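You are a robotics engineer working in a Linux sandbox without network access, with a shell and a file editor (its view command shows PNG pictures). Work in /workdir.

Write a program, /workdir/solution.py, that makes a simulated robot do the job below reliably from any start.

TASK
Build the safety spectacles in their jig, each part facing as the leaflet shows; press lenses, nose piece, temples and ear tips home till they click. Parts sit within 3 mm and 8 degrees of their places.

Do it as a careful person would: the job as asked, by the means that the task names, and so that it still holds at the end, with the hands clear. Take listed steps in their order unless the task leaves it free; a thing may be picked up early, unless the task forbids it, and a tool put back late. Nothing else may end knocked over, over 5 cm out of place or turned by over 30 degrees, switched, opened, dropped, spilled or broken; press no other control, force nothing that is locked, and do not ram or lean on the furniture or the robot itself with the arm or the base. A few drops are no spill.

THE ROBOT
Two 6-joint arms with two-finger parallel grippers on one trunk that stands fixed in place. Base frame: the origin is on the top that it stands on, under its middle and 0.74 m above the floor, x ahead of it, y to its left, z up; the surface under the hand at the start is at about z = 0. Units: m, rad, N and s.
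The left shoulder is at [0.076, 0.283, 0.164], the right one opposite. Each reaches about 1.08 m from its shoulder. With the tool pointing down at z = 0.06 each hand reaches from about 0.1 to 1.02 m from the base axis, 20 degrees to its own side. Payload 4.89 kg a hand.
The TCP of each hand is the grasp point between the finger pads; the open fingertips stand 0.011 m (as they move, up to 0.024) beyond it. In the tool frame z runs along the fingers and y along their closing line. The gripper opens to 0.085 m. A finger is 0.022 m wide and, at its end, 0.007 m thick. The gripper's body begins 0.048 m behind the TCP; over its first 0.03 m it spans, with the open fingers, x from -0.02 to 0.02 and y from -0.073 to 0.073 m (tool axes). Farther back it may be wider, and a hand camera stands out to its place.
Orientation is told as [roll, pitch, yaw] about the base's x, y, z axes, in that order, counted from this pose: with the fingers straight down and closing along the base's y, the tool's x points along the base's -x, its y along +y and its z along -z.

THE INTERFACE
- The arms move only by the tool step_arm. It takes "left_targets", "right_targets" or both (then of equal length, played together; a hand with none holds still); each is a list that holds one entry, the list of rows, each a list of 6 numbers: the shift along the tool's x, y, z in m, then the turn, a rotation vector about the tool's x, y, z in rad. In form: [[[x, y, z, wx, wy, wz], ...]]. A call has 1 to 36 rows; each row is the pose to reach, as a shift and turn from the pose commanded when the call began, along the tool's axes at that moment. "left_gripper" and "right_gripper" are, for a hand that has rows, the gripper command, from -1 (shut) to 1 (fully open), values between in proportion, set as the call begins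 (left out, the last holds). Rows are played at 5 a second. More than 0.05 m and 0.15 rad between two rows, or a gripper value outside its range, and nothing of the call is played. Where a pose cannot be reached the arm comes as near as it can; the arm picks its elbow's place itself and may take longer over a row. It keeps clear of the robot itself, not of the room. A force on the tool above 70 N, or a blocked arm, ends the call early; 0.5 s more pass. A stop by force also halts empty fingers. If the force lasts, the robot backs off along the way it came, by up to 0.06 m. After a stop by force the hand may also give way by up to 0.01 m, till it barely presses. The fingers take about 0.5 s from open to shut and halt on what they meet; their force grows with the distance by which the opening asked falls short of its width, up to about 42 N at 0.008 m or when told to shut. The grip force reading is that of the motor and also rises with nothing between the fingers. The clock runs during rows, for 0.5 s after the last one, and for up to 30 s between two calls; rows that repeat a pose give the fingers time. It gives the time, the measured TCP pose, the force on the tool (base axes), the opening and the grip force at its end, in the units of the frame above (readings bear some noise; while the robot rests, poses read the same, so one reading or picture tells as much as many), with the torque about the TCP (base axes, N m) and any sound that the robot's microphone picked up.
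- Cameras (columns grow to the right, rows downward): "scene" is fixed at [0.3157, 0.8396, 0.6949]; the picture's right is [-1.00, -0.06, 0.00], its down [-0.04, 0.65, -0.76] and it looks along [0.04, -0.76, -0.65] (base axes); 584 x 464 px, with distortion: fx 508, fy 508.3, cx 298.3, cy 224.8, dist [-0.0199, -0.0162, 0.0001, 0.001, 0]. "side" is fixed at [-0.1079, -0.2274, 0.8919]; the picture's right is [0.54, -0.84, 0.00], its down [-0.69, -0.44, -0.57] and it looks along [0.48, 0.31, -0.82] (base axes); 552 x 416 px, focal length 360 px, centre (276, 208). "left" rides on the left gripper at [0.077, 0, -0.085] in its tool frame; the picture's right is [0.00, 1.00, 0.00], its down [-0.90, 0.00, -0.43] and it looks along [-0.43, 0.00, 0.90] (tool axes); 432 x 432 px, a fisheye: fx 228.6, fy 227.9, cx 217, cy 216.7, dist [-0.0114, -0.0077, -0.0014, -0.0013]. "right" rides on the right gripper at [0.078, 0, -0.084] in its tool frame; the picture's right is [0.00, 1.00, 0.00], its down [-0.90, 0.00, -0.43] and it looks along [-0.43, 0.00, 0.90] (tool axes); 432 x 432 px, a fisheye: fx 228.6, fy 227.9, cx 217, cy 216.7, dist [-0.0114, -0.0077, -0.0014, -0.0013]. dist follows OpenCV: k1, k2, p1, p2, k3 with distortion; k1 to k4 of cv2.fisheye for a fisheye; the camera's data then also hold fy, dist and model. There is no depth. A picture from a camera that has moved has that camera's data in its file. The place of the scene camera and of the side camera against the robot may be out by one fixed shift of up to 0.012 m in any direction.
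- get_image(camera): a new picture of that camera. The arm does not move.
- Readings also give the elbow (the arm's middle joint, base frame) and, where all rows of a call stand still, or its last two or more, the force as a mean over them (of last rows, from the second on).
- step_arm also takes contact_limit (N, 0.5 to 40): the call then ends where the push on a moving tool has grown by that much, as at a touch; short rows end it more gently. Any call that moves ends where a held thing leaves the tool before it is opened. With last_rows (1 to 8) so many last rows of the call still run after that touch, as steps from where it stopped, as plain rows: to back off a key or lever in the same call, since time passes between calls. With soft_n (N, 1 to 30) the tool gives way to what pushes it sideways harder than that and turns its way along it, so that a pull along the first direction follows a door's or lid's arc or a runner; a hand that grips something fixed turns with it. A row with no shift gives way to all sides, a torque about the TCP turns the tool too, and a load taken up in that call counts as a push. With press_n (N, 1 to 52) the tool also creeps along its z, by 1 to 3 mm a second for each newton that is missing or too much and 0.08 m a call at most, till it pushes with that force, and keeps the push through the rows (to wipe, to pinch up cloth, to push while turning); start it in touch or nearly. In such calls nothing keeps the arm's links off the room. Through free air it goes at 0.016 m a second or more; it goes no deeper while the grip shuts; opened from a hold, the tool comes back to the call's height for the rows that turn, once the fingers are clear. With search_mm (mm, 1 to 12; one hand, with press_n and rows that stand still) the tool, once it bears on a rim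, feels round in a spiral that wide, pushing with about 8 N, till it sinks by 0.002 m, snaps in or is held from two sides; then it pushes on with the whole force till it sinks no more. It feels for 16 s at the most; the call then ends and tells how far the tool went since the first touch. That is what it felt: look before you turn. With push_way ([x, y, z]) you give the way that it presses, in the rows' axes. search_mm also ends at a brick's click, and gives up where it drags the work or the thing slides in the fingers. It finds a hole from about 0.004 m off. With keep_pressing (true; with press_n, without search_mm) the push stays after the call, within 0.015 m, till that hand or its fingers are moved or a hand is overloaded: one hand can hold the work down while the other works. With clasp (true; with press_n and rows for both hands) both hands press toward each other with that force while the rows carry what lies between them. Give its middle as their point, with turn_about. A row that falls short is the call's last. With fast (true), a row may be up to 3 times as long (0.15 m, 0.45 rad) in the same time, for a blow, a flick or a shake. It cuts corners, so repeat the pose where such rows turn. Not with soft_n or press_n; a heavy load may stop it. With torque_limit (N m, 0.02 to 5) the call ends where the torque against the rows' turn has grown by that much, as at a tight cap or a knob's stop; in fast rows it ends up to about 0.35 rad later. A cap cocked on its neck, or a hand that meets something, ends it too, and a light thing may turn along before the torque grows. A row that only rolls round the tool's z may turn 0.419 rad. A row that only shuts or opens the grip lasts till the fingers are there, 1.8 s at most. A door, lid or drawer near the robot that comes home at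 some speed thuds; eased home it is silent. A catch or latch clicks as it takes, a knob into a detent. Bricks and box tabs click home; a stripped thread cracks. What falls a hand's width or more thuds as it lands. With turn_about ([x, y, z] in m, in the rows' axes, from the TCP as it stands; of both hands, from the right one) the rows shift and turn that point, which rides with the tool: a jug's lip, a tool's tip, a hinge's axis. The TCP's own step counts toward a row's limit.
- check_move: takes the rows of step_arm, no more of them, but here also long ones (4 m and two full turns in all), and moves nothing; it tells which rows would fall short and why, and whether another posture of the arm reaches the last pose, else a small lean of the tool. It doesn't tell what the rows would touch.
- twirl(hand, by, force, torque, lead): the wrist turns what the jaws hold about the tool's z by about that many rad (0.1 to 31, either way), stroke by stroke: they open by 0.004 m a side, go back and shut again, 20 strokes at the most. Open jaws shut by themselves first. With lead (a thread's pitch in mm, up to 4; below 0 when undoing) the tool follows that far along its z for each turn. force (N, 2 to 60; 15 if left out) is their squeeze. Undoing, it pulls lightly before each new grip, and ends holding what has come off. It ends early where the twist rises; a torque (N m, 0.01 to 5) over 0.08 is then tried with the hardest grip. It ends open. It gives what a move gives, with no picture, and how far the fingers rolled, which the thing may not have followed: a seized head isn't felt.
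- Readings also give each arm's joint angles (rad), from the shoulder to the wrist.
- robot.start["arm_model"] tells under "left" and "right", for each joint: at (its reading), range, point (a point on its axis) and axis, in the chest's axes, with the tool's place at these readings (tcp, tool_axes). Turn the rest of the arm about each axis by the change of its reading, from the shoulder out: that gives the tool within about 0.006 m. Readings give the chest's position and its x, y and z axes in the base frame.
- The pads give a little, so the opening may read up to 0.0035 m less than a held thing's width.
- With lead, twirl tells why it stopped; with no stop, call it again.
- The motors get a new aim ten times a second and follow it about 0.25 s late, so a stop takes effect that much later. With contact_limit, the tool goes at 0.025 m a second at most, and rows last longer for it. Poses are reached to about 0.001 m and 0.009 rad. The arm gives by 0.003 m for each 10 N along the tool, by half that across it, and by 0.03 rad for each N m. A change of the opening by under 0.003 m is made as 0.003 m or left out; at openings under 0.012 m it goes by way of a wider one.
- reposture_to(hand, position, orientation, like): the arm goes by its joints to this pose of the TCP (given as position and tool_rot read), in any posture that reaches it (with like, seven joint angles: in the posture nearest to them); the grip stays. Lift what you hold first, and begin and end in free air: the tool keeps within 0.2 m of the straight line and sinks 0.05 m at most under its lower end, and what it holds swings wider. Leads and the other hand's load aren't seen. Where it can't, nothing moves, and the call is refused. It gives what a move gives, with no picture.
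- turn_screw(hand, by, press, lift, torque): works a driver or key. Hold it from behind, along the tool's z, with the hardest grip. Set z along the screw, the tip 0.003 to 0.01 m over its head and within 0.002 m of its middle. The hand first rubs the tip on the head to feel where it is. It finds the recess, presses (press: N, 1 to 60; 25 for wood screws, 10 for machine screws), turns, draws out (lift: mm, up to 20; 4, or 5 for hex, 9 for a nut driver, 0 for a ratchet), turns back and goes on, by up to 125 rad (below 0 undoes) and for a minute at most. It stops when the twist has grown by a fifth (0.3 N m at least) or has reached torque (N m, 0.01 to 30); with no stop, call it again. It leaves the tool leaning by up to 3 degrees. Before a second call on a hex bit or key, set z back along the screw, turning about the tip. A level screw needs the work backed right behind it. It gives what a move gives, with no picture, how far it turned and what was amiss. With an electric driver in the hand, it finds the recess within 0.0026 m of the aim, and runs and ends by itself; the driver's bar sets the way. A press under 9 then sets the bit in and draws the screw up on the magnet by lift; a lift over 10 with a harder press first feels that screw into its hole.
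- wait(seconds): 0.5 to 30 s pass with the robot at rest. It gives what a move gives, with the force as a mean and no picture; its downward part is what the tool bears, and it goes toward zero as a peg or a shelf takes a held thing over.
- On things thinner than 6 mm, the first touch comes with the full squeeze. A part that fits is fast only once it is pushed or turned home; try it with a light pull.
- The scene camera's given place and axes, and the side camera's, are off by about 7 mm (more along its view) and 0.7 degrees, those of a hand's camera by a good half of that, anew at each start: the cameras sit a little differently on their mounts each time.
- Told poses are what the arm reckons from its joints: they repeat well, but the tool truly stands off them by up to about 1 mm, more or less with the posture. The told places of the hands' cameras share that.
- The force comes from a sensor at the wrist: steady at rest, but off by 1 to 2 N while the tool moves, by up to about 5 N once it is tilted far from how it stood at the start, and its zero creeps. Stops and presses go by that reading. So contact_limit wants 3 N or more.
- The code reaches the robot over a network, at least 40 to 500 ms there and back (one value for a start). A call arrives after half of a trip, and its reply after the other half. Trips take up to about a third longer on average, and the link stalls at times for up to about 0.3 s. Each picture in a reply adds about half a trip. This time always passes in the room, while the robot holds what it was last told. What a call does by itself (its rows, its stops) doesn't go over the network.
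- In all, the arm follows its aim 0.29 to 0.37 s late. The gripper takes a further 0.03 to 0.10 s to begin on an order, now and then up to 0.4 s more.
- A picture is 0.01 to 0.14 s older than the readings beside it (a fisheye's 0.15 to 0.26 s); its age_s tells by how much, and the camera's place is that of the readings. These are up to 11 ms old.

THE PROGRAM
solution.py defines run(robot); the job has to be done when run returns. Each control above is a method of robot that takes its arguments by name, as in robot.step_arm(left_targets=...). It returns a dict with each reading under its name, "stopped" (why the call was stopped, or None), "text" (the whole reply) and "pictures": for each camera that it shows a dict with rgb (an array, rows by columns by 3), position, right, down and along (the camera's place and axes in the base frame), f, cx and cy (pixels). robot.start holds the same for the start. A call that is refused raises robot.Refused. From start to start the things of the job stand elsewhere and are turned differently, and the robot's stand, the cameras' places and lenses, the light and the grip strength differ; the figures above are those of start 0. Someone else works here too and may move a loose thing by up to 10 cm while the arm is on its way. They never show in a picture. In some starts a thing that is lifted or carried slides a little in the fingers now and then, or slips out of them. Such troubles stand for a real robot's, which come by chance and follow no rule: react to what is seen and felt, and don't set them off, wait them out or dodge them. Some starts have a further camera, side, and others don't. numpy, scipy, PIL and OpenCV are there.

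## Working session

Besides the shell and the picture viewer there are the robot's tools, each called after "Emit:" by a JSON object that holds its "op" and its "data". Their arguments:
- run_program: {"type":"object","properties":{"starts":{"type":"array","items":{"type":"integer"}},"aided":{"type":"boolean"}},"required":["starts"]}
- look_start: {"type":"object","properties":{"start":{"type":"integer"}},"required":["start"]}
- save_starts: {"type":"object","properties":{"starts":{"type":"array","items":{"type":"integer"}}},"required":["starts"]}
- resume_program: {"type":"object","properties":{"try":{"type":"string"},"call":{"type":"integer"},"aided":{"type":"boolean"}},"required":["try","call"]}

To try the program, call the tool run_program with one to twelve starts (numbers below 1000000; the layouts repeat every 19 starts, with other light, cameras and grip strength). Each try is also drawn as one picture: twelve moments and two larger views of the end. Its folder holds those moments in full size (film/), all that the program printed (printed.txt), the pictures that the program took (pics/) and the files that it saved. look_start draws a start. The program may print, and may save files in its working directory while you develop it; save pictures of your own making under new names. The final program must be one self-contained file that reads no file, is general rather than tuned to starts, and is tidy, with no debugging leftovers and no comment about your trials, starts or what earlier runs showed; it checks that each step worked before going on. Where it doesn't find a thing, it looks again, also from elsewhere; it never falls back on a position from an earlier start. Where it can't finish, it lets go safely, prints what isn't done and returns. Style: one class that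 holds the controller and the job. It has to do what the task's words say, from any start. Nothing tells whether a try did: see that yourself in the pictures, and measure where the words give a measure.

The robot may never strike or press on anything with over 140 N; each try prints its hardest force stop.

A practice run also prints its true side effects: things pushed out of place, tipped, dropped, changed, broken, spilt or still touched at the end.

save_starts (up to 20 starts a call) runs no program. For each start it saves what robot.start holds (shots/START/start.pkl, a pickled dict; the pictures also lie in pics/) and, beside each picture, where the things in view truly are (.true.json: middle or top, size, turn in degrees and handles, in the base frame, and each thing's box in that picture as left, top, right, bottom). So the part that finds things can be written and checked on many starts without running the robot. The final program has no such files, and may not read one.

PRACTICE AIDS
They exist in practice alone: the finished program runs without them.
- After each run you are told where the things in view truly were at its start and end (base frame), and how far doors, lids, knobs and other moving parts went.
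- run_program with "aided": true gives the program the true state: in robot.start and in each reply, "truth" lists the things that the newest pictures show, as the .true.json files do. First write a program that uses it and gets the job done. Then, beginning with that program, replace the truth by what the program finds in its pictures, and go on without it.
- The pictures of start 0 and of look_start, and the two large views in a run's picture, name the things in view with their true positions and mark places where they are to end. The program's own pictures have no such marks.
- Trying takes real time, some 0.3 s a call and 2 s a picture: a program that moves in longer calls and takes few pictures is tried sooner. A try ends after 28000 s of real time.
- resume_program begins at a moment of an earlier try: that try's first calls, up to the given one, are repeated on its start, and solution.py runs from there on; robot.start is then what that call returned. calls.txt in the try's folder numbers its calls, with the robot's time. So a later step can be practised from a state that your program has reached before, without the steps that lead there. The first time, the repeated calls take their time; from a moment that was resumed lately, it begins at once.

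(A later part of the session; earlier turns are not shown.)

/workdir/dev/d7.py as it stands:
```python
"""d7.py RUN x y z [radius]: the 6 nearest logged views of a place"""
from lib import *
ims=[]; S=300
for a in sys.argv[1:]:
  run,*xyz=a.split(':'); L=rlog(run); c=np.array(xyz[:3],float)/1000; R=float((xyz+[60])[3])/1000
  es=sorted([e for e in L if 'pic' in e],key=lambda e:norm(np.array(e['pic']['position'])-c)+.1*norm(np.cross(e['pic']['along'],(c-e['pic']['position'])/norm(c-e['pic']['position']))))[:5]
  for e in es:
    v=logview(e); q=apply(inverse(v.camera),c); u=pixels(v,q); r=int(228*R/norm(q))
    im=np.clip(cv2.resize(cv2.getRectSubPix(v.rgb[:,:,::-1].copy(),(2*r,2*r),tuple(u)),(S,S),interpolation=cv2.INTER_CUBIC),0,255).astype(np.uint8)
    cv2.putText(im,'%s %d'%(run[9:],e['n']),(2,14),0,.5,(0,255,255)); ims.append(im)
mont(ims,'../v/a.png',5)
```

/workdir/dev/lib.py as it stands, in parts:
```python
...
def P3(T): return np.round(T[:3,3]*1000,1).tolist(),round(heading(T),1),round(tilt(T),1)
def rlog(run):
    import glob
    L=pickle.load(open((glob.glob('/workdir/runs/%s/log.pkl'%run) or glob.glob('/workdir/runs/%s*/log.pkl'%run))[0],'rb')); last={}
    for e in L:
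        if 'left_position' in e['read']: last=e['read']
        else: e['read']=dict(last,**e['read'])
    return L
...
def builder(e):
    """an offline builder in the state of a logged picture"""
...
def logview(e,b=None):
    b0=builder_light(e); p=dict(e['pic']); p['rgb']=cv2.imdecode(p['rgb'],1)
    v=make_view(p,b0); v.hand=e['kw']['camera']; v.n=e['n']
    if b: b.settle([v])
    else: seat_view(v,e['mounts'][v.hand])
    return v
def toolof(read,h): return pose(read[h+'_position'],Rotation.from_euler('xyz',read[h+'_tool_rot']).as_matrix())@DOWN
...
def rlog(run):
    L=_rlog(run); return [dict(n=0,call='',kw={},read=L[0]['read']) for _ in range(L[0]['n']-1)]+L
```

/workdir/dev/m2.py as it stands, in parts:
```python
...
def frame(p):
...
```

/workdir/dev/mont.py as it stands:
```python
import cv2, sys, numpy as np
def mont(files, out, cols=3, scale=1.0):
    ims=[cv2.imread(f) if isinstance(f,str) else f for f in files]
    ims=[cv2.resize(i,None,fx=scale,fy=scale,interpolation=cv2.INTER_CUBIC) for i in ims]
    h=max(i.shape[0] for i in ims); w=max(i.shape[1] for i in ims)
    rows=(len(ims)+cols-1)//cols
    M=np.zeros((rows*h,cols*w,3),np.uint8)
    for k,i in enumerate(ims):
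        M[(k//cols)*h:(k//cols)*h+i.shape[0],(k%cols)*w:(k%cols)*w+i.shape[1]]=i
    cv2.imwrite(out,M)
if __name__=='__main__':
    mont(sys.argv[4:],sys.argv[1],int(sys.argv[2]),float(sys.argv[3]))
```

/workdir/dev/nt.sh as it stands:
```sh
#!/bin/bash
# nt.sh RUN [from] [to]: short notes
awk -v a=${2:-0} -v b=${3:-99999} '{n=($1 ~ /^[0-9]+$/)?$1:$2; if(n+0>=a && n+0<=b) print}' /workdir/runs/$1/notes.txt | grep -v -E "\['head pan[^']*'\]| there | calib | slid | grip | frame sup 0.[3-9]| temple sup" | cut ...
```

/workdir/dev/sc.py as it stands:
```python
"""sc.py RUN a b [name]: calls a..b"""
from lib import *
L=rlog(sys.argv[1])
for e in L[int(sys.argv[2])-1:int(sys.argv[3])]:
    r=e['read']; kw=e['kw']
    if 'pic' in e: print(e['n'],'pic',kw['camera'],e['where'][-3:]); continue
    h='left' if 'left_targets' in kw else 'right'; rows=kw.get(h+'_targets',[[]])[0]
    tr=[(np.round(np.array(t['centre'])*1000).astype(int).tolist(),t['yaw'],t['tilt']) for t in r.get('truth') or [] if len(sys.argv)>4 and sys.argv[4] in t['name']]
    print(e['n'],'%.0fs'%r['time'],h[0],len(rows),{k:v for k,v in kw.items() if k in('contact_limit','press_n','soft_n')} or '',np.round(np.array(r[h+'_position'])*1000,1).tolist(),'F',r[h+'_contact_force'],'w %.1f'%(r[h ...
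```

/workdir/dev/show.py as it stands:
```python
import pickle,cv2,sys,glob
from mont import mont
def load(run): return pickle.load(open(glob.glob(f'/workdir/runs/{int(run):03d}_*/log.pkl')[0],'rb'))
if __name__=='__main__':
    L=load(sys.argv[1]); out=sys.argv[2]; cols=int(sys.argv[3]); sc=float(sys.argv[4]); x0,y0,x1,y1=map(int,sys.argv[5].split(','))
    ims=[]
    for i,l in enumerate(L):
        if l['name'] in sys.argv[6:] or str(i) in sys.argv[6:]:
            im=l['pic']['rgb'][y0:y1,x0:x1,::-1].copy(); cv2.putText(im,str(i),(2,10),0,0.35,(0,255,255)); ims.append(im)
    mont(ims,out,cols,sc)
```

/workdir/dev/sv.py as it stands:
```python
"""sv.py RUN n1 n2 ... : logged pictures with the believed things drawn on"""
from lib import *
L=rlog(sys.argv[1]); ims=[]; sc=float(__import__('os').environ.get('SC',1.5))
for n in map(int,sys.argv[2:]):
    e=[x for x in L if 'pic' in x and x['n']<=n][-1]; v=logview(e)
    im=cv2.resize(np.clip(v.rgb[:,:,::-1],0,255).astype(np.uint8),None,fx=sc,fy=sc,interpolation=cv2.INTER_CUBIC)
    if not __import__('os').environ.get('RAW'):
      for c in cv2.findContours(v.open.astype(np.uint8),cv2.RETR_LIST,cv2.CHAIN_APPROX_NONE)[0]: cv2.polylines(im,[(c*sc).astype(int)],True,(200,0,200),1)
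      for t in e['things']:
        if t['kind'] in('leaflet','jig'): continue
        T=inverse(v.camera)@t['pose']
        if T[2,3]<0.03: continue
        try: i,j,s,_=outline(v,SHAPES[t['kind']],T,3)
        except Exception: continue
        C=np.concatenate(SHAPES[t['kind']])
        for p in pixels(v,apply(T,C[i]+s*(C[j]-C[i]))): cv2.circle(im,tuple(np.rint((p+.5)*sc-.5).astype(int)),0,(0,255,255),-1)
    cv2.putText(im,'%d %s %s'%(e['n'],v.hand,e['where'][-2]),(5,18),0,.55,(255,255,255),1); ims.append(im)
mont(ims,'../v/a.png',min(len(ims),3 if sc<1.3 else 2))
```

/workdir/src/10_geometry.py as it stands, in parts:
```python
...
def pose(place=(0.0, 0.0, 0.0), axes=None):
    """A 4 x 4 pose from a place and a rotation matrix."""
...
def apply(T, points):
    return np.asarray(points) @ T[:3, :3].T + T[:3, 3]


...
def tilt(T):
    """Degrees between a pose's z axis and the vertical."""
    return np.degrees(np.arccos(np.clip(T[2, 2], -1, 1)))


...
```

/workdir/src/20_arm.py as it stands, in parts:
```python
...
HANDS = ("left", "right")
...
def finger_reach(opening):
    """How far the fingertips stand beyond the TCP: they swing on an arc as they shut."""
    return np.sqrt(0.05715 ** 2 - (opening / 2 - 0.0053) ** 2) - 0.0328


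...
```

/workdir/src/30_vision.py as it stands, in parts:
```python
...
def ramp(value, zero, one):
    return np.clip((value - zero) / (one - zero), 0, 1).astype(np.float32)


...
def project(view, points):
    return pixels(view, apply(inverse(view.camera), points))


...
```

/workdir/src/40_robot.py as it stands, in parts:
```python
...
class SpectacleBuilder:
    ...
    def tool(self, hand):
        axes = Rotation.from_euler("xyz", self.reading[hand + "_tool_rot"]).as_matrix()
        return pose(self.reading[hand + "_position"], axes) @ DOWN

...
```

```bash
cd /workdir/dev; export OMP_NUM_THREADS=1 OPENBLAS_NUM_THREADS=1; W=170 ./nt.sh 026_start15 380 700 | grep -v -E "behind|lifted" | cut -c1-140; python sv.py 026_start20 228 439
```

```text
  390 shield sup 0.99 n 0 moved [-0.4, -0.2, 0.8, -3.2, -0.4, -13.0] err [0.1, -0.1, 0.2] y0 t0 
 405 plan ear tip left lean 30/29 w 13.2 open 27 cost 2.5 score 1.07  err [-1.1, -0.5, -0.3] y0 t0 
  411 trouble #### the fingers met something by the ear tip 
448 stock ear  1.01 [-1.0, -0.4, -0.6] y-1 t0 | ear  0.99 [-1.0, 0.3, -0.5] y0 t0 clutter 21
 464 plan ear tip right lean 29/29 w 13.2 open 27 cost 2.5 score 1.07  err [-1.5, -0.4, -0.6] y-1 t0 
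  470 trouble #### the fingers met something by the ear tip 
503 stock ear  1.01 [-1.1, -0.3, -0.6] y-1 t0 | ear  0.97 [-1.0, 0.1, -0.6] y0 t0 clutter 20
 517 plan ear tip right lean 29/29 w 13.2 open 27 cost 2.5 score 1.09  err [-1.4, -0.6, -0.9] y-1 t0 
  523 trouble #### the fingers met something by the ear tip 
556 stock ear  1.01 [-1.3, -0.5, -0.7] y-1 t0 | ear  0.98 [-1.0, -0.1, -0.6] y1 t0 clutter 18
 569 plan ear tip right lean 29/29 w 13.2 open 27 cost 2.5 score 1.09  err [-1.5, -0.6, -0.8] y-1 t0 
  575 trouble #### the fingers met something by the ear tip 
608 stock ear  1.00 [-0.9, -0.5, -0.6] y-1 t0 | ear  0.99 [-0.8, 0.2, -0.5] y0 t0 clutter 20
 624 plan ear tip left lean 30/29 w 13.2 open 27 cost 2.5 score 1.08  err [-1.1, -0.4, -0.6] y-2 t0 
  630 trouble #### the fingers met something by the ear tip 
```

View /workdir/v/a.png

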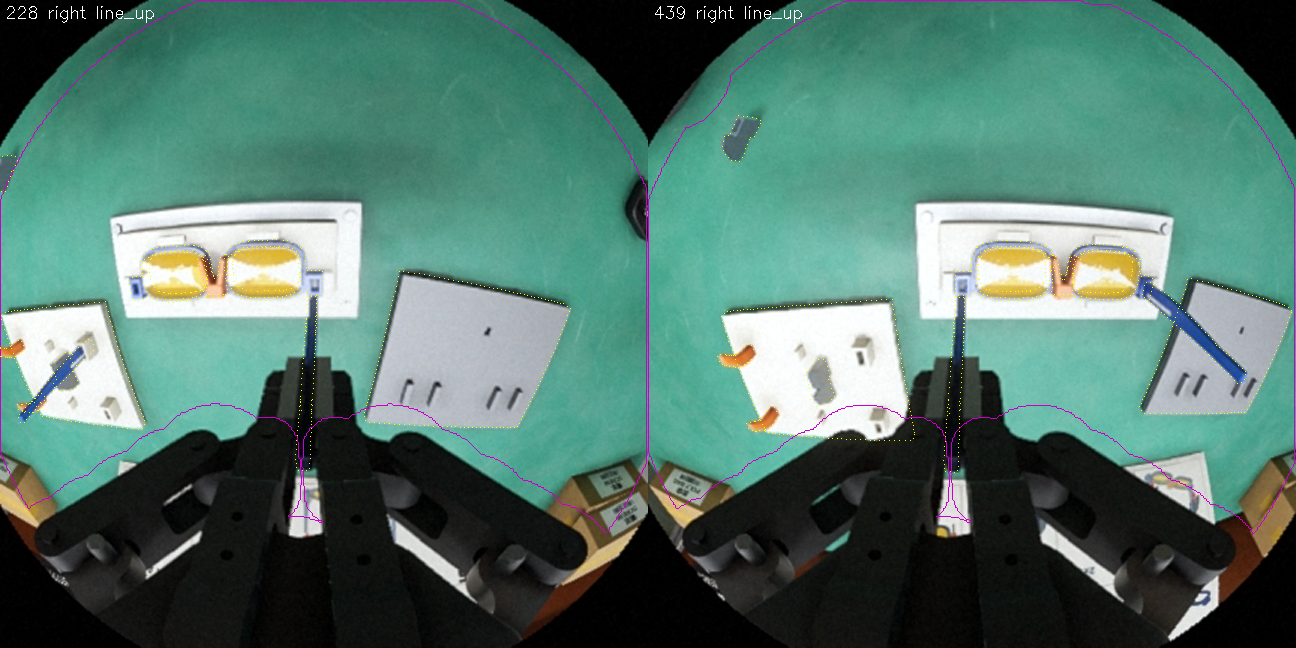

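```bash
cd /workdir/dev; export OMP_NUM_THREADS=1 OPENBLAS_NUM_THREADS=1; python - <<'E'
from lib import *
ims=[]
for run,n in(('026_start20',228),('026_start9',247),('026_start22',463),('026_start22',703)):
    e=rlog(run)[n-1]; b=builder(e); v=logview(e,b)
    u=project(v,b.frame.pose[:3,3][None])[0].astype(int); sl=np.s_[u[1]-40:u[1]+40,max(0,u[0]-90):u[0]+90]
    r,g,bl=np.log(cv2.GaussianBlur(v.rgb,(0,0),.5)+4).transpose(2,0,1)
    row=[v.rgb[sl][:,:,::-1],np.dstack([v.maps['blue'][sl]*255]*3),np.dstack([ramp(v.maps['cool'],.04,.2)[sl]*255]*3)]
    ims+=[cv2.resize(np.clip(x,0,255).astype(np.uint8),(540,240),interpolation=cv2.INTER_CUBIC) for x in row]
mont(ims,'../v/a.png',3)
E
python sc.py 026_start15 405 411 "ear tip" | cut -c1-220; python - <<'E'
import os; os.chdir('/workdir/dev')
from lib import *
e=rlog('026_start15')[407]
e=[x for x in rlog('026_start15') if 'pic' in x and x['n']>405][0]; print(e['n'])
for t in e['things']: print(t['kind'],P3(t['pose']))
for T,h in e['clutter']: print(np.round(T[:3,3]*1000),np.round(h*1000))
E
```

```text
405 756s l 12  [139.3, -254.8, 120.9] F [0.1, 1.3, -1.2] w 27.4   [([127, -278, 34], -116.0, 0), ([191, -311, 34], -117.0, 0)]
406 756s l 2  [139.3, -254.8, 120.9] F [0.1, 1.3, -1.2] w 27.4   [([127, -278, 34], -116.0, 0), ([191, -311, 34], -117.0, 0)]
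407 759s l 4  [138.6, -265.0, 90.7] F [-0.7, 1.4, -1.7] w 27.4   [([127, -278, 34], -116.0, 0), ([191, -311, 34], -117.0, 0)]
408 pic left ['do_step', 'pick', 'look']
409 760s l 2  [138.7, -265.2, 84.3] F [0.1, 1.4, -1.5] w 27.4   [([127, -278, 34], -116.0, 0), ([191, -311, 34], -117.0, 0)]
410 762s l 12 {'contact_limit': 4} [139.0, -265.3, 73.7] F [0.0, 1.4, -2.1] w 27.4 stopped in row 5 (left hand): the force   [([126, -278, 34], -116.0, 1), ([191, -311, 34], -117.0, 0)]
411 764s l 7  [139.1, -265.9, 123.6] F [0.2, 1.6, -3.0] w 27.4   [([127, -278, 34], -116.0, 0), ([191, -311, 34], -117.0, 0)]
408
frame ([299.2, -0.5, 25.7], np.float64(-89.3), np.float64(0.1))
jig ([299.2, -0.4, -0.3], np.float64(-89.3), np.float64(0.1))
leaflet ([541.0, -19.0, 0.0], np.float64(-91.0), np.float64(27.0))
lens rest ([249.1, 212.7, 0.0], np.float64(-66.8), np.float64(0.0))
holder ([186.8, -245.0, 0.0], np.float64(-116.4), np.float64(0.0))
lens ([299.7, -33.5, 27.1], np.float64(90.7), np.float64(0.1))
lens ([298.8, 32.5, 27.2], np.float64(-89.3), np.float64(0.1))
ear tip ([131.6, -281.4, 12.2], np.float64(-116.4), np.float64(0.1))
ear tip ([196.7, -312.8, 12.0], np.float64(-116.4), np.float64(0.0))
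nose piece ([308.2, -0.4, 31.3], np.float64(-89.3), np.float64(0.1))
temple ([307.3, 66.2, 33.2], np.float64(-89.3), np.float64(0.1))
temple ([309.1, -66.9, 33.0], np.float64(-89.3), np.float64(0.1))
side shield ([309.1, -66.9, 33.0], np.float64(-89.3), np.float64(0.1))
side shield ([307.3, 66.2, 33.2], np.float64(-89.3), np.float64(0.1))
[-20. 368.  22.] [ 8. 20. 22.]
[256. 374.  16.] [ 8. 14. 16.]
[280. 368.  22.] [20. 20. 22.]
[274. 392.  10.] [14.  8. 10.]
[616. 476.  94.] [ 8. 20. 94.]
[616. 512.  82.] [ 8. 20. 82.]
[616. 548.  70.] [ 8. 20. 70.]
[616. 584.  58.] [ 8. 20. 58.]
[ 640. -568.   52.] [20. 20. 52.]
[ 640. -532.   64.] [20. 20. 64.]
[ 640. -496.   82.] [20. 20. 82.]
[ 634. -460.   94.] [14. 20. 94.]
[ 640. -436.  100.] [ 20.   8. 100.]
[640. 452.  94.] [20.  8. 94.]
[640. 476.  88.] [20. 20. 88.]
[640. 512.  82.] [20. 20. 82.]
[640. 548.  64.] [20. 20. 64.]
[640. 584.  52.] [20. 20. 52.]
[640. 620.  40.] [20. 20. 40.]
[646. 650.  22.] [14. 14. 22.]
[986.   0. 165.] [255. 900. 165.]
```

View /workdir/v/a.png

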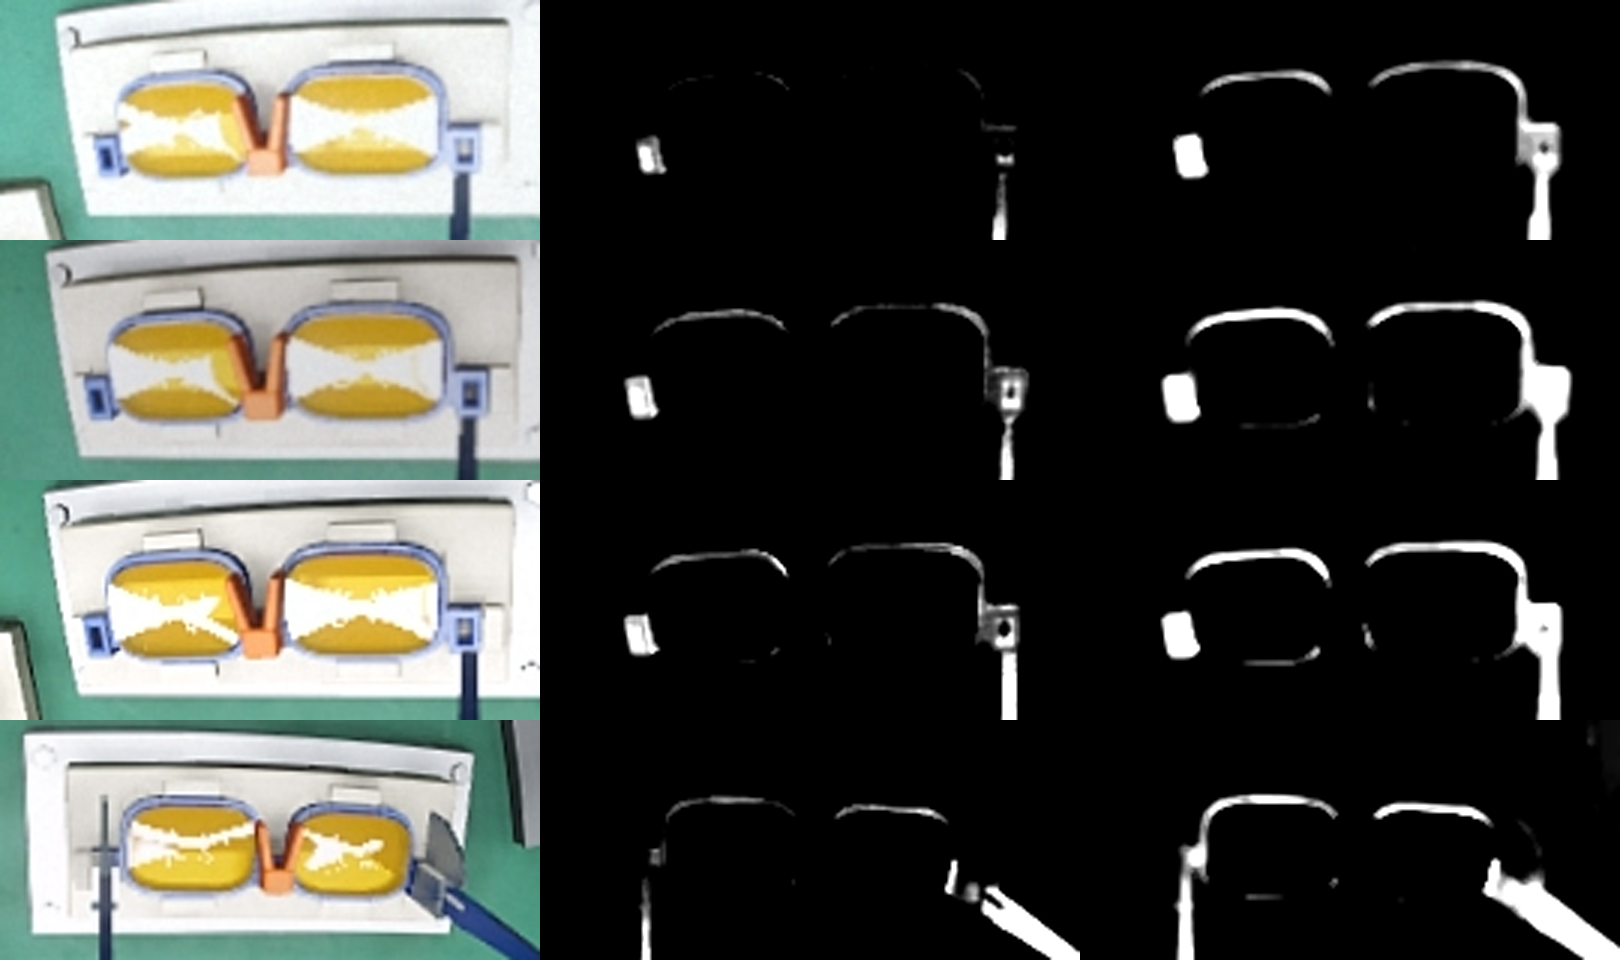

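```bash
cd /workdir/dev; for s in 4 5; do echo "== $s"; awk '{n=($1 ~ /^[0-9]+$/)?$1:$2; if(n+0>=315) print}' ../runs/026_start$s/notes.txt | grep -v -E "behind|there|frame sup| slid " | cut -c1-175; done
```

```text
== 4
  317 temple sup 0.83 n 287 moved [0.0, 0.0, -0.1, 0.5, -0.3, 0.6] err [-0.3, -1.6, 0.1] y0 t0 
 332 plan side shield right lean 45/45 w 36.6 open 51 cost 5.8 score 0.92 VIA TABLE err [0.4, -1.3, -0.9] y-39 t0 
   MOVED 340 side shield by 10 to [164, 229, 5]
  340 grip width 16.5 height 4.0 
  342 trouble #### the grip on the side shield missed 
378 stock ear  0.93 [-0.5, -1.5, -0.5] y0 t0 | ear  0.91 [-1.6, -1.2, -0.6] y0 t0 | side 0.84 [-0.0, -0.4, 0.3] y13 t-2 | side 0.64 [-2.4, 0.0, -1.6] y-3 t2 clutter 34
  401 shove x 50.0 y 0.0 
  427 shove x 50.0 y 0.0 
   MOVED 430 side shield by 15 to [156, 228, 18]
   MOVED 431 side shield by 16 to [166, 227, 5]
 469 plan side shield right lean 0/0 w 37.6 open 45 cost 1.4 score 0.90 VIA TABLE err [0.2, -2.2, -0.8] y91 t0 
  480 grip width 38.0 height -0.1 
  482 lifted sup 0.89 n 113 moved [-0.3, -0.6, -1.0, 4.9, -4.1, 0.0] err [-1.0, -1.7, -0.9] y95 t-1 
  482 trouble #### no clear way for the right hand 
  489 trouble #### no clear way for the right hand 
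  490 trouble #### no clear way for the right hand 
529 stock ear  0.86 [-0.6, -1.5, -0.6] y0 t0 | ear  0.86 [-1.7, -1.1, -0.6] y0 t0 | side 0.79 [-1.6, -1.2, 0.3] y99 t-3 | side 0.59 [-1.4, 0.6, 0.5] y1 t2 clutter 35
 546 plan side shield right lean 44/45 w 37.0 open 51 cost 5.0 score 0.91 VIA TABLE err [-0.2, -2.1, -0.7] y47 t0 
   ! 554 ['stopped in row 3 (right hand): the held thing left the tool; the commanded pose is now the measured one']
   MOVED 554 side shield by 34 to [135, 215, 4]
  554 grip width 0.0 height 0.0 
  556 trouble #### the grip on the side shield missed 
== 5
 317 plan side shield left lean 45/45 w 37.0 open 44 cost 5.6 score 0.94 VIA TABLE err [1.0, -0.1, -0.5] y63 t0 
   ! 324 ['stopped in row 2 (left hand): the force on the tool passed its limit at 70 N (the readings are from after the stop); the commanded pose is n']
   MOVED 324 side shield by 35 to [271, 72, 4]
  324 grip width 0.0 height 1.6 
  326 trouble #### the grip on the side shield missed 
358 stock ear  0.99 [0.8, 1.3, -0.4] y0 t0 | ear  0.97 [0.6, 1.1, -0.4] y0 t0 | side 0.86 [0.5, 0.5, 1.3] y32 t3 | side 0.82 [1.3, 0.4, 0.2] y-2 t1 clutter 25
  374 shove x 27.4 y 75.2 
  396 shove x 27.4 y 75.2 
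   MOVED 399 side shield by 72 to [297, 141, 5]
 431 plan side shield right lean 30/59 w 37.0 open 51 cost 5.0 score 0.94 VIA TABLE err [1.4, 0.8, -0.2] y95 t0 
   MOVED 439 side shield by 6 to [291, 137, 5]
  439 grip width 16.5 height 5.5 
  441 trouble #### the grip on the side shield missed 
474 stock ear  0.97 [0.7, 1.2, -0.5] y0 t0 | ear  0.96 [0.5, 1.1, -0.5] y0 t0 | side 0.87 [-0.7, 1.0, -0.9] y-8 t-1 | side 0.77 [1.2, 0.4, 0.8] y-2 t3 clutter 46
  488 shove x 19.2 y 16.1 
  509 shove x 19.2 y 16.1 
  530 shove x 19.2 y 16.1 
  551 shove x 19.2 y 16.1 
  572 shove x 19.2 y 16.1 
  593 shove x 19.2 y 16.1 
  614 shove x 19.2 y 16.1 
   MOVED 617 side shield by 9 to [288, 139, 13]
   MOVED 618 side shield by 9 to [291, 142, 5]
  646 trouble #### no grip takes the side shield to its seat 
678 stock ear  0.98 [0.6, 1.2, -0.5] y0 t0 | ear  0.97 [0.4, 1.1, -0.4] y0 t0 | side 0.85 [0.5, 0.2, 0.1] y-3 t3 | side 0.81 [0.3, -0.4, -0.2] y23 t1 clutter 24
 710 plan side shield right lean 30/59 w 37.0 open 51 cost 5.0 score 0.93 VIA TABLE err [1.1, 0.5, -0.3] y121 t0 
   MOVED 718 side shield by 8 to [283, 138, 6]
  718 grip width 15.7 height 6.0 
  720 trouble #### the grip on the side shield missed 
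753 stock ear  0.98 [0.6, 1.2, -0.3] y0 t0 | ear  0.98 [0.6, 1.1, -0.4] y0 t0 | side 0.87 [-0.2, -0.2, 0.1] y20 t2 | side 0.79 [1.3, 1.1, -0.3] y0 t3 clutter 26
  770 shove x 19.2 y -16.1 
   MOVED 773 side shield by 19 to [297, 127, 5]
 804 plan side shield right lean 30/59 w 37.0 open 51 cost 5.0 score 0.93 VIA TABLE err [1.0, 1.3, -0.2] y104 t0 
   ! 812 ['stopped in row 1 (right hand): the force on the tool passed its limit at 70 N (the readings are from after the stop); the commanded pose is ']
   MOVED 812 side shield by 9 to [288, 124, 5]
  812 grip width 32.4 height 2.0 
  814 trouble #### the grip on the side shield missed 
```

```bash
cd /workdir/dev; cat > sg.py <<'E'
"""sg.py RUN a b name: calls with the lowest fingertip corner and the truth of the nearest thing"""
from lib import *
L=rlog(sys.argv[1])
for e in L[int(sys.argv[2])-1:int(sys.argv[3])]:
    r=e['read']; kw=e['kw']
    if e['call']!='step_arm': continue
    h='left' if 'left_targets' in kw else 'right'; T=toolof(r,h); w=r[h+'_width']
    low=apply(T,[(x,y*(w/2+d),finger_reach(w)) for x in(-.011,.011) for y in(-1,1) for d in (0,.007)])[:,2].min()
    tr=[t for t in r.get('truth') or [] if sys.argv[4] in t['name']]; t=min(tr,key=lambda t:norm(t['centre']-T[:3,3])) if tr else None
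    print(e['n'],h[0],len(kw[h+'_targets'][0]),kw.get('contact_limit',''),np.round(T[:3,3]*1000,1).tolist(),'lean %d low %.1f'%(180-tilt(T),low*1000),'F',r[h+'_contact_force'],'w %.1f'%(w*1000),(r['stopped'] or '')[:17],t and (np.round(np.array(t['centre'])*1000).astype(int).tolist(),t['yaw'],t['tilt'],t['foot_top_z']))
E
python sg.py 026_start4 336 341 shield; python sg.py 026_start4 477 481 shield; python sg.py 026_start4 551 555 shield; python sg.py 026_start5 320 325 shield; python sg.py 026_start5 436 440 shield;  python sg.py 026_start5 809 813 shield
```

```text
337 r 1  [179.4, 232.8, 66.6] lean 44 low 44.2 F [2.0, -0.9, -0.5] w 51.2  ([174, 228, 5], 139.0, 90, [0.0, 0.009])
338 r 11 4 [179.1, 232.6, 27.8] lean 44 low 5.4 F [2.4, -0.8, -0.5] w 51.2  ([174, 228, 5], 139.0, 90, [0.0, 0.009])
339 r 4 4 [179.0, 232.6, 26.2] lean 44 low 3.8 F [2.6, -1.4, -0.3] w 51.2  ([174, 228, 5], 139.0, 90, [0.0, 0.009])
340 r 3  [180.3, 234.0, 30.0] lean 44 low 5.0 F [4.6, -0.2, 7.5] w 16.5  ([164, 229, 5], 114.0, 97, [-0.005, 0.014])
341 r 3  [180.3, 234.1, 29.9] lean 44 low 7.5 F [2.4, -1.0, -0.8] w 50.8  ([163, 228, 4], 151.0, 90, [-0.003, 0.011])
477 r 1  [166.3, 223.4, 63.3] lean 0 low 41.5 F [0.8, 0.0, 1.3] w 45.2  ([166, 227, 5], 143.0, 90, [0.0, 0.009])
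478 r 11 4 [166.2, 224.3, 25.7] lean 0 low 3.9 F [0.8, 1.6, 1.7] w 45.2  ([166, 227, 5], 143.0, 90, [0.0, 0.009])
479 r 4 4 [166.5, 223.8, 24.5] lean 0 low 2.6 F [0.2, 2.8, 3.3] w 45.2  ([166, 227, 5], 143.0, 90, [0.0, 0.009])
480 r 3  [165.6, 223.4, 23.8] lean 0 low 1.0 F [-0.1, 0.6, 1.4] w 38.0  ([167, 226, 5], 149.0, 90, [0.0, 0.009])
481 r 8  [165.8, 223.4, 58.7] lean 0 low 35.9 F [0.7, -0.5, 0.8] w 38.0  ([167, 226, 39], 149.0, 90, [0.034, 0.044])
551 r 1  [171.2, 230.3, 64.4] lean 44 low 42.0 F [1.9, -1.4, 0.2] w 51.2  ([167, 227, 5], 143.0, 90, [0.0, 0.009])
552 r 11 4 [171.0, 231.2, 26.9] lean 44 low 4.5 F [2.8, -1.4, -0.4] w 51.2  ([167, 227, 5], 143.0, 90, [0.0, 0.009])
553 r 3 4 [171.0, 230.9, 24.7] lean 44 low 2.3 F [2.9, -1.7, 0.4] w 51.2  ([167, 227, 5], 143.0, 90, [0.0, 0.009])
554 r 3  [170.9, 230.4, 24.4] lean 45 low -0.4 F [2.6, -2.1, -0.2] w 0.0 stopped in row 3  ([135, 215, 4], 156.0, 90, [-0.003, 0.011])
555 r 3  [170.9, 230.5, 24.5] lean 45 low 2.2 F [2.4, -1.7, -0.8] w 51.2  ([135, 215, 4], 156.0, 90, [-0.003, 0.011])
321 l 2  [277.4, 112.8, 64.3] lean 45 low 41.1 F [-0.8, -1.2, 0.1] w 44.3  ([272, 107, 5], 146.0, 90, [0.0, 0.009])
322 l 11 4 [277.3, 112.6, 26.5] lean 45 low 3.3 F [-0.7, -1.0, 0.1] w 44.3  ([272, 107, 5], 146.0, 90, [0.0, 0.009])
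323 l 4 4 [277.2, 113.1, 24.7] lean 45 low 1.5 F [-0.6, -1.1, 0.3] w 44.3  ([272, 107, 5], 146.0, 90, [0.0, 0.009])
324 l 3  [278.5, 113.6, 26.1] lean 45 low 1.3 F [-0.5, -0.8, -0.3] w 0.0 stopped in row 2  ([271, 72, 4], 65.0, 90, [-0.003, 0.011])
325 l 3  [278.7, 113.7, 26.2] lean 45 low 3.0 F [-0.9, -1.3, -0.1] w 44.3  ([271, 72, 4], 65.0, 90, [-0.003, 0.011])
436 r 2  [301.5, 140.3, 66.5] lean 29 low 43.1 F [-0.9, 0.5, 0.5] w 51.3  ([296, 141, 5], 67.0, 90, [0.0, 0.009])
437 r 11 4 [301.6, 140.3, 28.2] lean 29 low 4.8 F [-1.3, 0.6, 0.6] w 51.3  ([296, 141, 5], 67.0, 90, [0.0, 0.009])
438 r 4 4 [301.7, 140.6, 26.1] lean 29 low 2.7 F [-1.0, 0.4, 0.6] w 51.3  ([296, 141, 5], 67.0, 90, [0.0, 0.009])
439 r 3  [304.3, 141.0, 31.6] lean 29 low 5.0 F [2.7, 0.2, 12.1] w 16.5  ([291, 137, 5], 88.0, 98, [-0.006, 0.015])
440 r 3  [304.3, 141.0, 31.6] lean 29 low 8.1 F [-1.0, 0.4, 0.5] w 50.8  ([291, 137, 4], 57.0, 90, [-0.003, 0.011])
809 r 2  [302.1, 126.1, 65.5] lean 30 low 42.2 F [-0.3, 0.4, 0.8] w 51.3  ([297, 127, 5], 64.0, 90, [0.0, 0.009])
810 r 11 4 [302.1, 126.3, 28.1] lean 30 low 4.8 F [-0.1, 0.7, 0.6] w 51.3  ([297, 127, 5], 64.0, 90, [0.0, 0.009])
811 r 3 4 [302.2, 126.3, 25.9] lean 30 low 2.6 F [0.0, 0.2, 0.6] w 51.3  ([297, 127, 5], 64.0, 90, [0.0, 0.009])
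812 r 3  [303.3, 125.9, 28.1] lean 30 low 2.4 F [0.6, -1.3, 4.6] w 32.4 stopped in row 1  ([288, 124, 5], 85.0, 98, [-0.006, 0.015])
813 r 3  [303.3, 126.0, 28.2] lean 30 low 4.9 F [-0.3, 0.6, 0.6] w 51.3  ([288, 125, 4], 53.0, 90, [-0.003, 0.011])
```

```bash
cd /workdir/dev; python sg.py 026_start5 486 494 shield; python sg.py 026_start4 399 406 shield; python sg.py 026_start4 481 492 shield; grep -E "^   \?" ../runs/026_start4/notes.txt | head; python d7.py 026_start4:166:227:5:70 026_start5:291:137:5:70
```

```text
487 l 20  [275.7, 119.4, 156.0] lean 3 low 131.2 F [0.8, 0.0, 0.3] w 0.0  ([291, 137, 4], 57.0, 90, [-0.003, 0.011])
488 l 11  [262.9, 116.9, 65.9] lean 0 low 41.8 F [0.2, -0.5, 0.6] w 0.0  ([291, 137, 4], 57.0, 90, [-0.003, 0.011])
489 l 9 4 [262.9, 117.4, 30.8] lean 0 low 6.7 F [0.6, -0.1, 0.1] w 0.0  ([291, 137, 4], 57.0, 90, [-0.003, 0.011])
490 l 7 4 [262.8, 117.2, 25.8] lean 0 low 1.7 F [0.2, -0.2, 0.2] w 0.0  ([291, 137, 4], 57.0, 90, [-0.003, 0.011])
491 l 7 4 [267.6, 121.3, 26.1] lean 0 low 2.0 F [0.7, 0.1, -0.1] w 0.0 stopped in row 4  ([291, 138, 4], 57.0, 90, [-0.003, 0.011])
492 l 3  [264.7, 119.0, 26.3] lean 0 low 2.2 F [0.2, -0.2, -0.2] w 0.0  ([291, 138, 4], 57.0, 90, [-0.003, 0.011])
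493 l 7  [264.5, 119.1, 66.0] lean 0 low 41.9 F [0.4, -0.2, -0.2] w 0.0  ([291, 138, 4], 57.0, 90, [-0.003, 0.011])
494 l 3  [264.5, 119.1, 65.9] lean 0 low 55.4 F [0.4, -0.2, 0.3] w 85.3  ([291, 138, 4], 57.0, 90, [-0.003, 0.011])
400 r 20  [299.1, 100.3, 211.5] lean 38 low 185.5 F [1.4, -0.3, 0.1] w 0.0  ([163, 228, 4], 151.0, 90, [-0.003, 0.011])
401 r 15  [125.5, 225.7, 66.0] lean 0 low 41.8 F [1.3, -0.8, 0.7] w 0.0  ([163, 228, 4], 151.0, 90, [-0.003, 0.011])
402 r 8 4 [125.5, 226.0, 31.1] lean 0 low 6.9 F [0.2, 0.2, 1.1] w 0.0  ([163, 228, 4], 151.0, 90, [-0.003, 0.011])
403 r 7 4 [125.6, 226.0, 26.1] lean 0 low 1.9 F [0.5, 0.6, 1.0] w 0.0  ([163, 228, 4], 151.0, 90, [-0.003, 0.011])
404 r 11 4 [146.6, 226.0, 27.6] lean 0 low 3.4 F [1.1, 0.6, 2.6] w 0.0 stopped in row 6  ([163, 228, 5], 179.0, 85, [-0.003, 0.014])
405 r 3  [143.3, 226.1, 26.7] lean 0 low 2.5 F [1.1, 0.3, 2.3] w 0.0  ([163, 228, 5], 176.0, 86, [-0.003, 0.014])
406 r 6  [143.0, 225.8, 65.7] lean 0 low 41.6 F [0.7, 0.2, 0.8] w 0.0  ([163, 228, 4], 151.0, 90, [-0.003, 0.011])
481 r 8  [165.8, 223.4, 58.7] lean 0 low 35.9 F [0.7, -0.5, 0.8] w 38.0  ([167, 226, 39], 149.0, 90, [0.034, 0.044])
484 r 4  [165.7, 223.5, 53.3] lean 0 low 30.5 F [0.5, -0.5, 0.7] w 38.0  ([167, 226, 34], 151.0, 90, [0.029, 0.039])
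485 r 6 4 [165.6, 223.5, 28.7] lean 0 low 5.9 F [-0.3, 0.0, 1.1] w 38.0  ([166, 227, 9], 151.0, 90, [0.005, 0.014])
486 r 13 4 [165.7, 223.7, 24.0] lean 0 low 1.2 F [0.3, 0.3, 1.3] w 38.0 stopped in row 8  ([166, 227, 5], 149.0, 90, [0.0, 0.009])
487 r 3  [165.5, 224.1, 23.9] lean 0 low 1.9 F [-0.6, 1.8, 0.7] w 44.6  ([167, 227, 5], 143.0, 90, [0.0, 0.009])
488 r 7  [165.8, 223.2, 69.2] lean 0 low 47.3 F [0.9, -0.6, 0.4] w 44.6  ([167, 227, 5], 143.0, 90, [0.0, 0.009])
489 l 4 10 [301.7, 101.3, 559.1] lean 0 low 548.4 F [-0.8, -0.4, -0.3] w 85.1  ([167, 227, 5], 143.0, 90, [0.0, 0.009])
490 l 4 10 [301.1, 101.6, 569.0] lean 0 low 558.3 F [-0.2, -0.6, -1.4] w 85.1  ([167, 227, 5], 143.0, 90, [0.0, 0.009])
491 l 4 10 [300.8, 101.6, 579.1] lean 0 low 568.4 F [-0.8, -0.7, -1.2] w 85.1  ([167, 227, 5], 143.0, 90, [0.0, 0.009])
```

View /workdir/v/a.png

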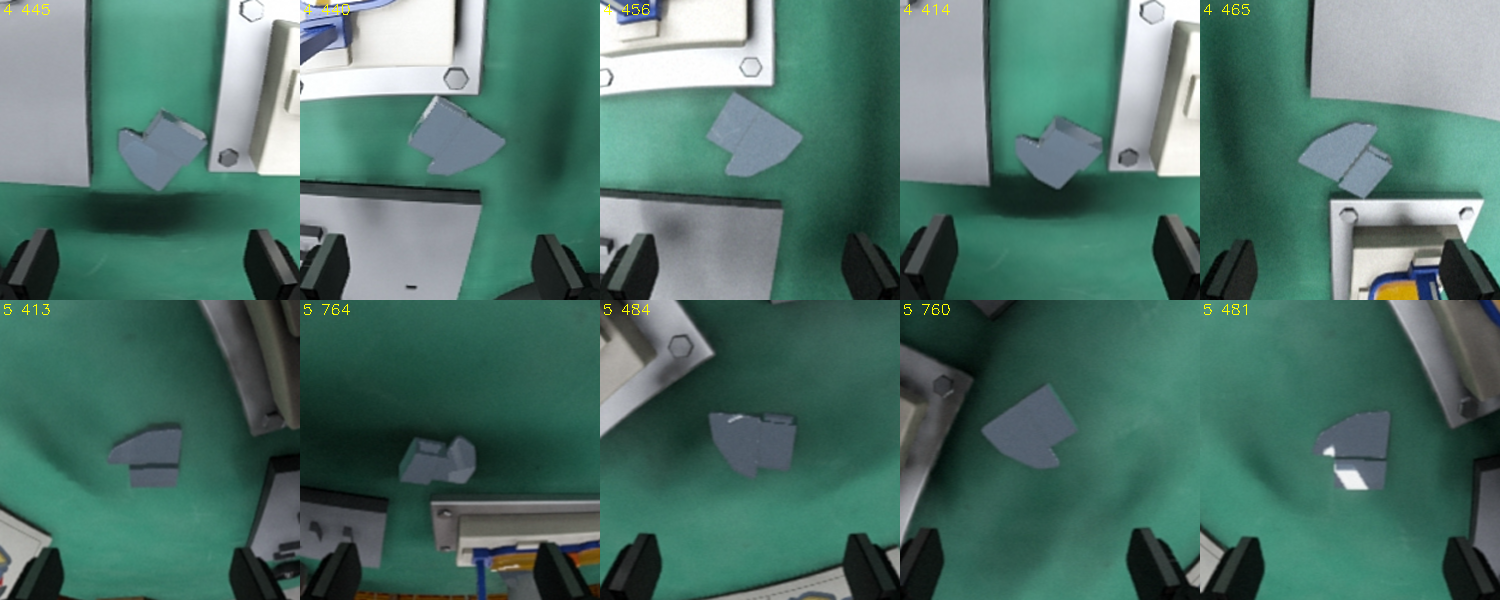

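```bash
cd /workdir/dev; export OMP_NUM_THREADS=1 OPENBLAS_NUM_THREADS=1; awk '{n=($1 ~ /^[0-9]+$/)?$1:$2; if(n+0>=393) print}' ../runs/026_start9/notes.txt | cut -c1-150 | head -20; python sg.py 026_start12 280 286 "holder"; cat hx.py; python - <<'E'
from lib import *
L=rlog('026_start4'); e=L[481]; b=builder(e)
for t in b.things: print(t.kind,P3(t.pose))
print([ (h,P3(b.tool(h)),180-tilt(b.tool(h))) for h in HANDS])
print(L[482]['call'], L[483]['call'])
E
```

```text
393 stock ear  0.92 [0.7, -0.7, -0.5] y1 t0 | ear  0.90 [0.2, -1.0, -0.6] y1 t0 | temp 0.71 [1.1, 0.2, 0.7] y75 t1 | side 0.71 [0.5, 0.3, 0.1] y1 t0 |
  406 shove x -24.6 y -4.3 
  426 shove x -23.5 y -8.6 
   MOVED 429 safety frame temple by 4 to [229, -138, 2]
   MOVED 430 safety frame temple by 4 to [230, -138, 6]
   MOVED 431 safety frame temple by 4 to [230, -137, 2]
  446 shove x -23.5 y -8.6 
   MOVED 449 safety frame temple by 7 to [223, -140, 2]
  466 shove x -23.5 y -8.6 
  486 shove x -23.5 y -8.6 
   MOVED 489 safety frame temple by 3 to [219, -138, 2]
  506 shove x -23.5 y -8.6 
   MOVED 509 safety frame temple by 7 to [213, -134, 2]
  525 shove x -23.5 y -8.6 
  545 shove x -23.5 y -8.6 
  550 trouble #### no grip takes the temple to its seat 
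583 stock ear  0.94 [0.7, -0.8, -0.6] y1 t0 | ear  0.91 [0.1, -0.9, -0.6] y1 t0 | temp 0.80 [1.8, 0.3, 0.8] y-46 t2 | side 0.70 [0.2, -0.1, 0.2] y-2 t
  596 shove x -24.6 y -4.3 
   MOVED 599 safety frame temple by 8 to [203, -128, 2]
  615 shove x 23.5 y -8.6 
280 r 4 4 [227.2, -167.3, 105.0] lean 0 low 80.7 F [-0.3, 0.1, 0.0] w 18.4  ([253, -230, 15], -96.0, 0, [0.0, 0.03])
281 r 3  [227.2, -167.3, 105.1] lean 0 low 80.8 F [-0.4, 0.1, 0.0] w 4.0  ([253, -230, 15], -96.0, 0, [0.0, 0.03])
282 r 8  [227.2, -167.5, 140.6] lean 0 low 116.3 F [-0.1, 0.6, -0.9] w 3.6  ([253, -230, 15], -96.0, 0, [0.0, 0.03])
284 r 19 4 [227.1, -167.4, 120.1] lean 0 low 95.8 F [-0.3, 0.2, 0.5] w 3.6 stopped in row 13 ([253, -230, 15], -96.0, 0, [0.0, 0.03])
285 r 3  [227.1, -167.4, 120.0] lean 0 low 95.6 F [-0.3, -0.1, 0.1] w 10.8  ([253, -230, 15], -96.0, 0, [0.0, 0.03])
286 r 8  [226.8, -167.4, 180.2] lean 0 low 155.8 F [-0.1, 0.1, -1.0] w 10.8  ([253, -230, 15], -96.0, 0, [0.0, 0.03])
"""kinematic harness: hx.py layouts... (rN = random variant)"""
from lib import *
from truth import truth
import os
VERB=os.environ.get('V')
class Fake:
    Refused=KeyError
    def __init__(s):
        s.T={'left':hand_pose((.6,.35,.35)),'right':hand_pose((.55,-.14,.35))}; s.w={h:.085 for h in HANDS}; s.rows=0; s.calls=0
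        s.start=dict(s.read(),arm_model=ARM); s.start['chest position']=[0,0,.164]
    def read(s):
        r=dict(stopped=None,text='')
        for h in HANDS: r[h+'_position']=s.T[h][:3,3]; r[h+'_tool_rot']=Rotation.from_matrix((s.T[h]@DOWN)[:3,:3]).as_euler('xyz'); r[h+'_width']=s.w[h]; r[h+'_contact_force']=[0,0,0]
        return r
    def step_arm(s,**k):
        h='left' if 'left_targets' in k else 'right'; rows=k[h+'_targets'][0]; s.T[h]=s.T[h]@twist(np.array(rows[-1])); s.rows+=len(rows); s.calls+=1
        s.w[h]=(k[h+'_gripper']+1)/2*WIDEST
        if s.w[h]<1e-6: s.w[h]=s.b.curw
        return s.read()
    def check_move(s,**k): s.calls+=1; return dict(text='')
def layout(i):
    T=truth(i); g=lambda n:[t for t in T if t['name']==n]; out=[]
    f=g('safety frame front'); c=f[0]['centre'] if f else np.add(g('sealed poly bag box')[0]['centre'],[-.38,.52,0])
    F=shift(c[0],c[1],.026)@turn('z',-90); out+=[('frame',F),('jig',F@shift(z=-.026))]
    l=g('leaflet')[0]; out.append(('leaflet',pose([*l['centre'][:2],0])@turn('z',l['yaw'])@shift(y=-.095)@turn('x',-27)))
    for n,k,loc in (('safety lens','lens rest',(0,.031)),('safety frame temple','holder',(-.06,.002))):
        ts=g(n); m=np.mean([t['centre'] for t in ts],0); out.append((k,pose([*m[:2],0])@turn('z',ts[0]['yaw'])@shift(-loc[0],-loc[1])))
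    for n in ('safety lens','safety frame temple','ear tip','nose piece','side shield'):
        for t in g(n):
            k=NM.get(n,n); P=truepose(t)
            if k=='side shield' and t['tilt']>45: P=turn('z',t['yaw'])@turn('y',90); P[:3,3]=np.array([*t['centre'][:2],.0046])-centre(k,P)
            if k=='nose piece': P=truepose(dict(t,tilt=15,centre=[*t['centre'][:2],.0062]))
            out.append((k,P))
    return out
def randomise(out,seed,kinds=('side shield','nose piece'),lying=0.15):
    rg=np.random.default_rng(seed); keep=[o for o in out if o[0] not in kinds]
    for k,_ in [o for o in out if o[0] in kinds]:
        while True:
            rest=RESTS[k][rg.integers(1,len(RESTS[k]))] if (rg.random()<lying and (k!='nose piece' or lying>.5)) or k in('temple','ear tip') else RESTS[k][0]
            P=turn('z',rg.uniform(-180,180))@rest; p=np.array([rg.uniform(.1,.46),rg.uniform(-.35,.3),0]); P[:3,3]=(p-centre(k,P))*[1,1,0]; P=shift(z=-apply(P,skin(k))[:,2].min())@P
            pk=packed(TRUNK+[b for kk,T in keep for b in solids(T,BULK[kk])])
            if clearance(np.pad(apply(P,skin(k)),((0,0),(0,1))),pk)>.004 and min(norm((p-a.base)[:2]) for a in ARMS.values())>.14: keep.append((k,P)); break
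    return keep
class B(SpectacleBuilder):
    curw=0.01
    def note(s,tag,a=None,part=None,**m):
        if tag=='plan': s.curw=a.width; s.out.append('%s%s%s%d/%d%s'%(part.kind[:4],':',a.hand[0],180-tilt(part.pose@a.tool),180-tilt(a.end@a.tool),'' if a.building else '(VIA)')+('^' if getattr(a,'short',0) else ''))
        if tag=='shove' and VERB: print('   shove',m)
        if tag=='trouble': s.out.append('####'+str(a)); s.bad+=1
        if VERB and tag in('plan','trouble'): print('   ',s.out[-1],part and P3(part.pose),'%.1f'%(time.time()-s.t0))
        if s.bad>1: raise StopIteration
    def look(s,hand): s.pics+=1; return SimpleNamespace(camera=s.aims[hand]@pose(CAMERA),hand=hand)
    def get_bearings(s):
        s.overview()
        for k,T in s.lay: s.add(k,T)
        s.frame,s.jig=s.things[:2]; s.clutter=[]; s.clutter=s.backdrop() if hasattr(s,'backdrop') else []
        for h in HANDS[::-1]: s.park(OTHER[h]); s.look_round(h,s.frame,4,distance=.125)
    def take_stock(s,v): pass
    def search(s,kind,views,low,high,step,skipped=None):
        if len(views)<2: s.out.append('views%d'%len(views))
        return [(1.,skipped.pose)] if len(views)>1 else []
    def refine(s,*a): pass
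    def shove(s,part):
        r=SpectacleBuilder.shove(s,part); s.out.append("SHOVE%d"%r); return r
    def fit_frame(s,v): return s.frame.pose
    def fit_held(s,*a,**k): return SimpleNamespace(pose=s.held.part.pose,support=1.,count=100)
    def press(s,*a,**k): s.snapped=True; return True
    def feel(s,hand,T,stride,force=4): s.play(hand,straight(s.aims[hand],T,stride)); return False
    def peck(s,goal,rim):
        h=CATCH[s.held.part.kind] if s.held.part.kind!='side shield' else .1
        s.play(s.held.hand,straight(s.aims[s.held.hand],shift(z=h)@goal)); yield h
    def set_down(s,T):
        p=s.held; SpectacleBuilder.set_down(s,T); p.part.pose=T
def fit(shape,colour,T,*a,**k): return SimpleNamespace(pose=T,support=1.,count=100)
import lib; lib.fit=fit
def go(lay,name):
    r=Fake(); b=B(r); r.b=b; b.lay=lay; b.out=[]; b.bad=0; b.pics=0; b.t0=time.time()
    import io,contextlib
    try:
        with contextlib.redirect_stdout(sys.stdout if VERB else io.StringIO()): b.build()
    except StopIteration: pass
    n=len(b.all_of(*HOLDS,built=True))
    print(name,'OK ' if n==9 and not b.bad else 'BAD',n,'rows',r.rows,'calls',r.calls,'pics',b.pics,'cpu %.0f'%(time.time()-b.t0),' '.join(b.out),flush=True); return b
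if __name__=='__main__':
    for a in sys.argv[1:]:
        if a[0]=='r': go(randomise(layout(int(a[1:])%19),int(a[1:])),a)
        elif a[0]=='d': n=int(a[1:]); go(randomise(layout(n%19),n,('lens','nose piece','temple','ear tip')[n%4:][:1],1.),a)
        else: go(layout(int(a)),a)
frame ([200.2, 98.9, 26.2], np.float64(-89.5), np.float64(0.0))
jig ([200.2, 98.9, 0.2], np.float64(-89.5), np.float64(0.0))
lens ([199.9, 131.9, 27.7], np.float64(90.5), np.float64(0.0))
lens ([200.4, 65.9, 27.7], np.float64(90.5), np.float64(0.0))
nose piece ([209.2, 98.9, 31.8], np.float64(-89.5), np.float64(0.0))
temple ([209.7, 32.5, 33.6], np.float64(-89.5), np.float64(0.1))
temple ([208.6, 165.4, 33.6], np.float64(-89.6), np.float64(0.0))
leaflet ([433.0, 74.0, 0.0], np.float64(-97.0), np.float64(27.0))
lens rest ([224.3, 335.7, 0.0], np.float64(-94.0), np.float64(0.0))
holder ([184.3, -158.0, 0.0], np.float64(-66.8), np.float64(0.0))
ear tip ([177.3, -226.0, 12.0], np.float64(-66.8), np.float64(0.1))
ear tip ([243.2, -197.6, 11.9], np.float64(-66.7), np.float64(0.1))
side shield ([166.9, 204.2, 39.0], np.float64(-84.9), np.float64(89.8))
side shield ([264.6, -126.7, -2.0], np.float64(-2.1), np.float64(1.8))
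[('left', ([301.4, 101.5, 549.5], np.float64(180.0), np.float64(179.8)), np.float64(0.1620568828879243)), ('right', ([165.8, 223.4, 58.7], np.float64(58.2), np.float64(179.6)), np.float64(0.41711931395343527))]
check_move step_arm
```

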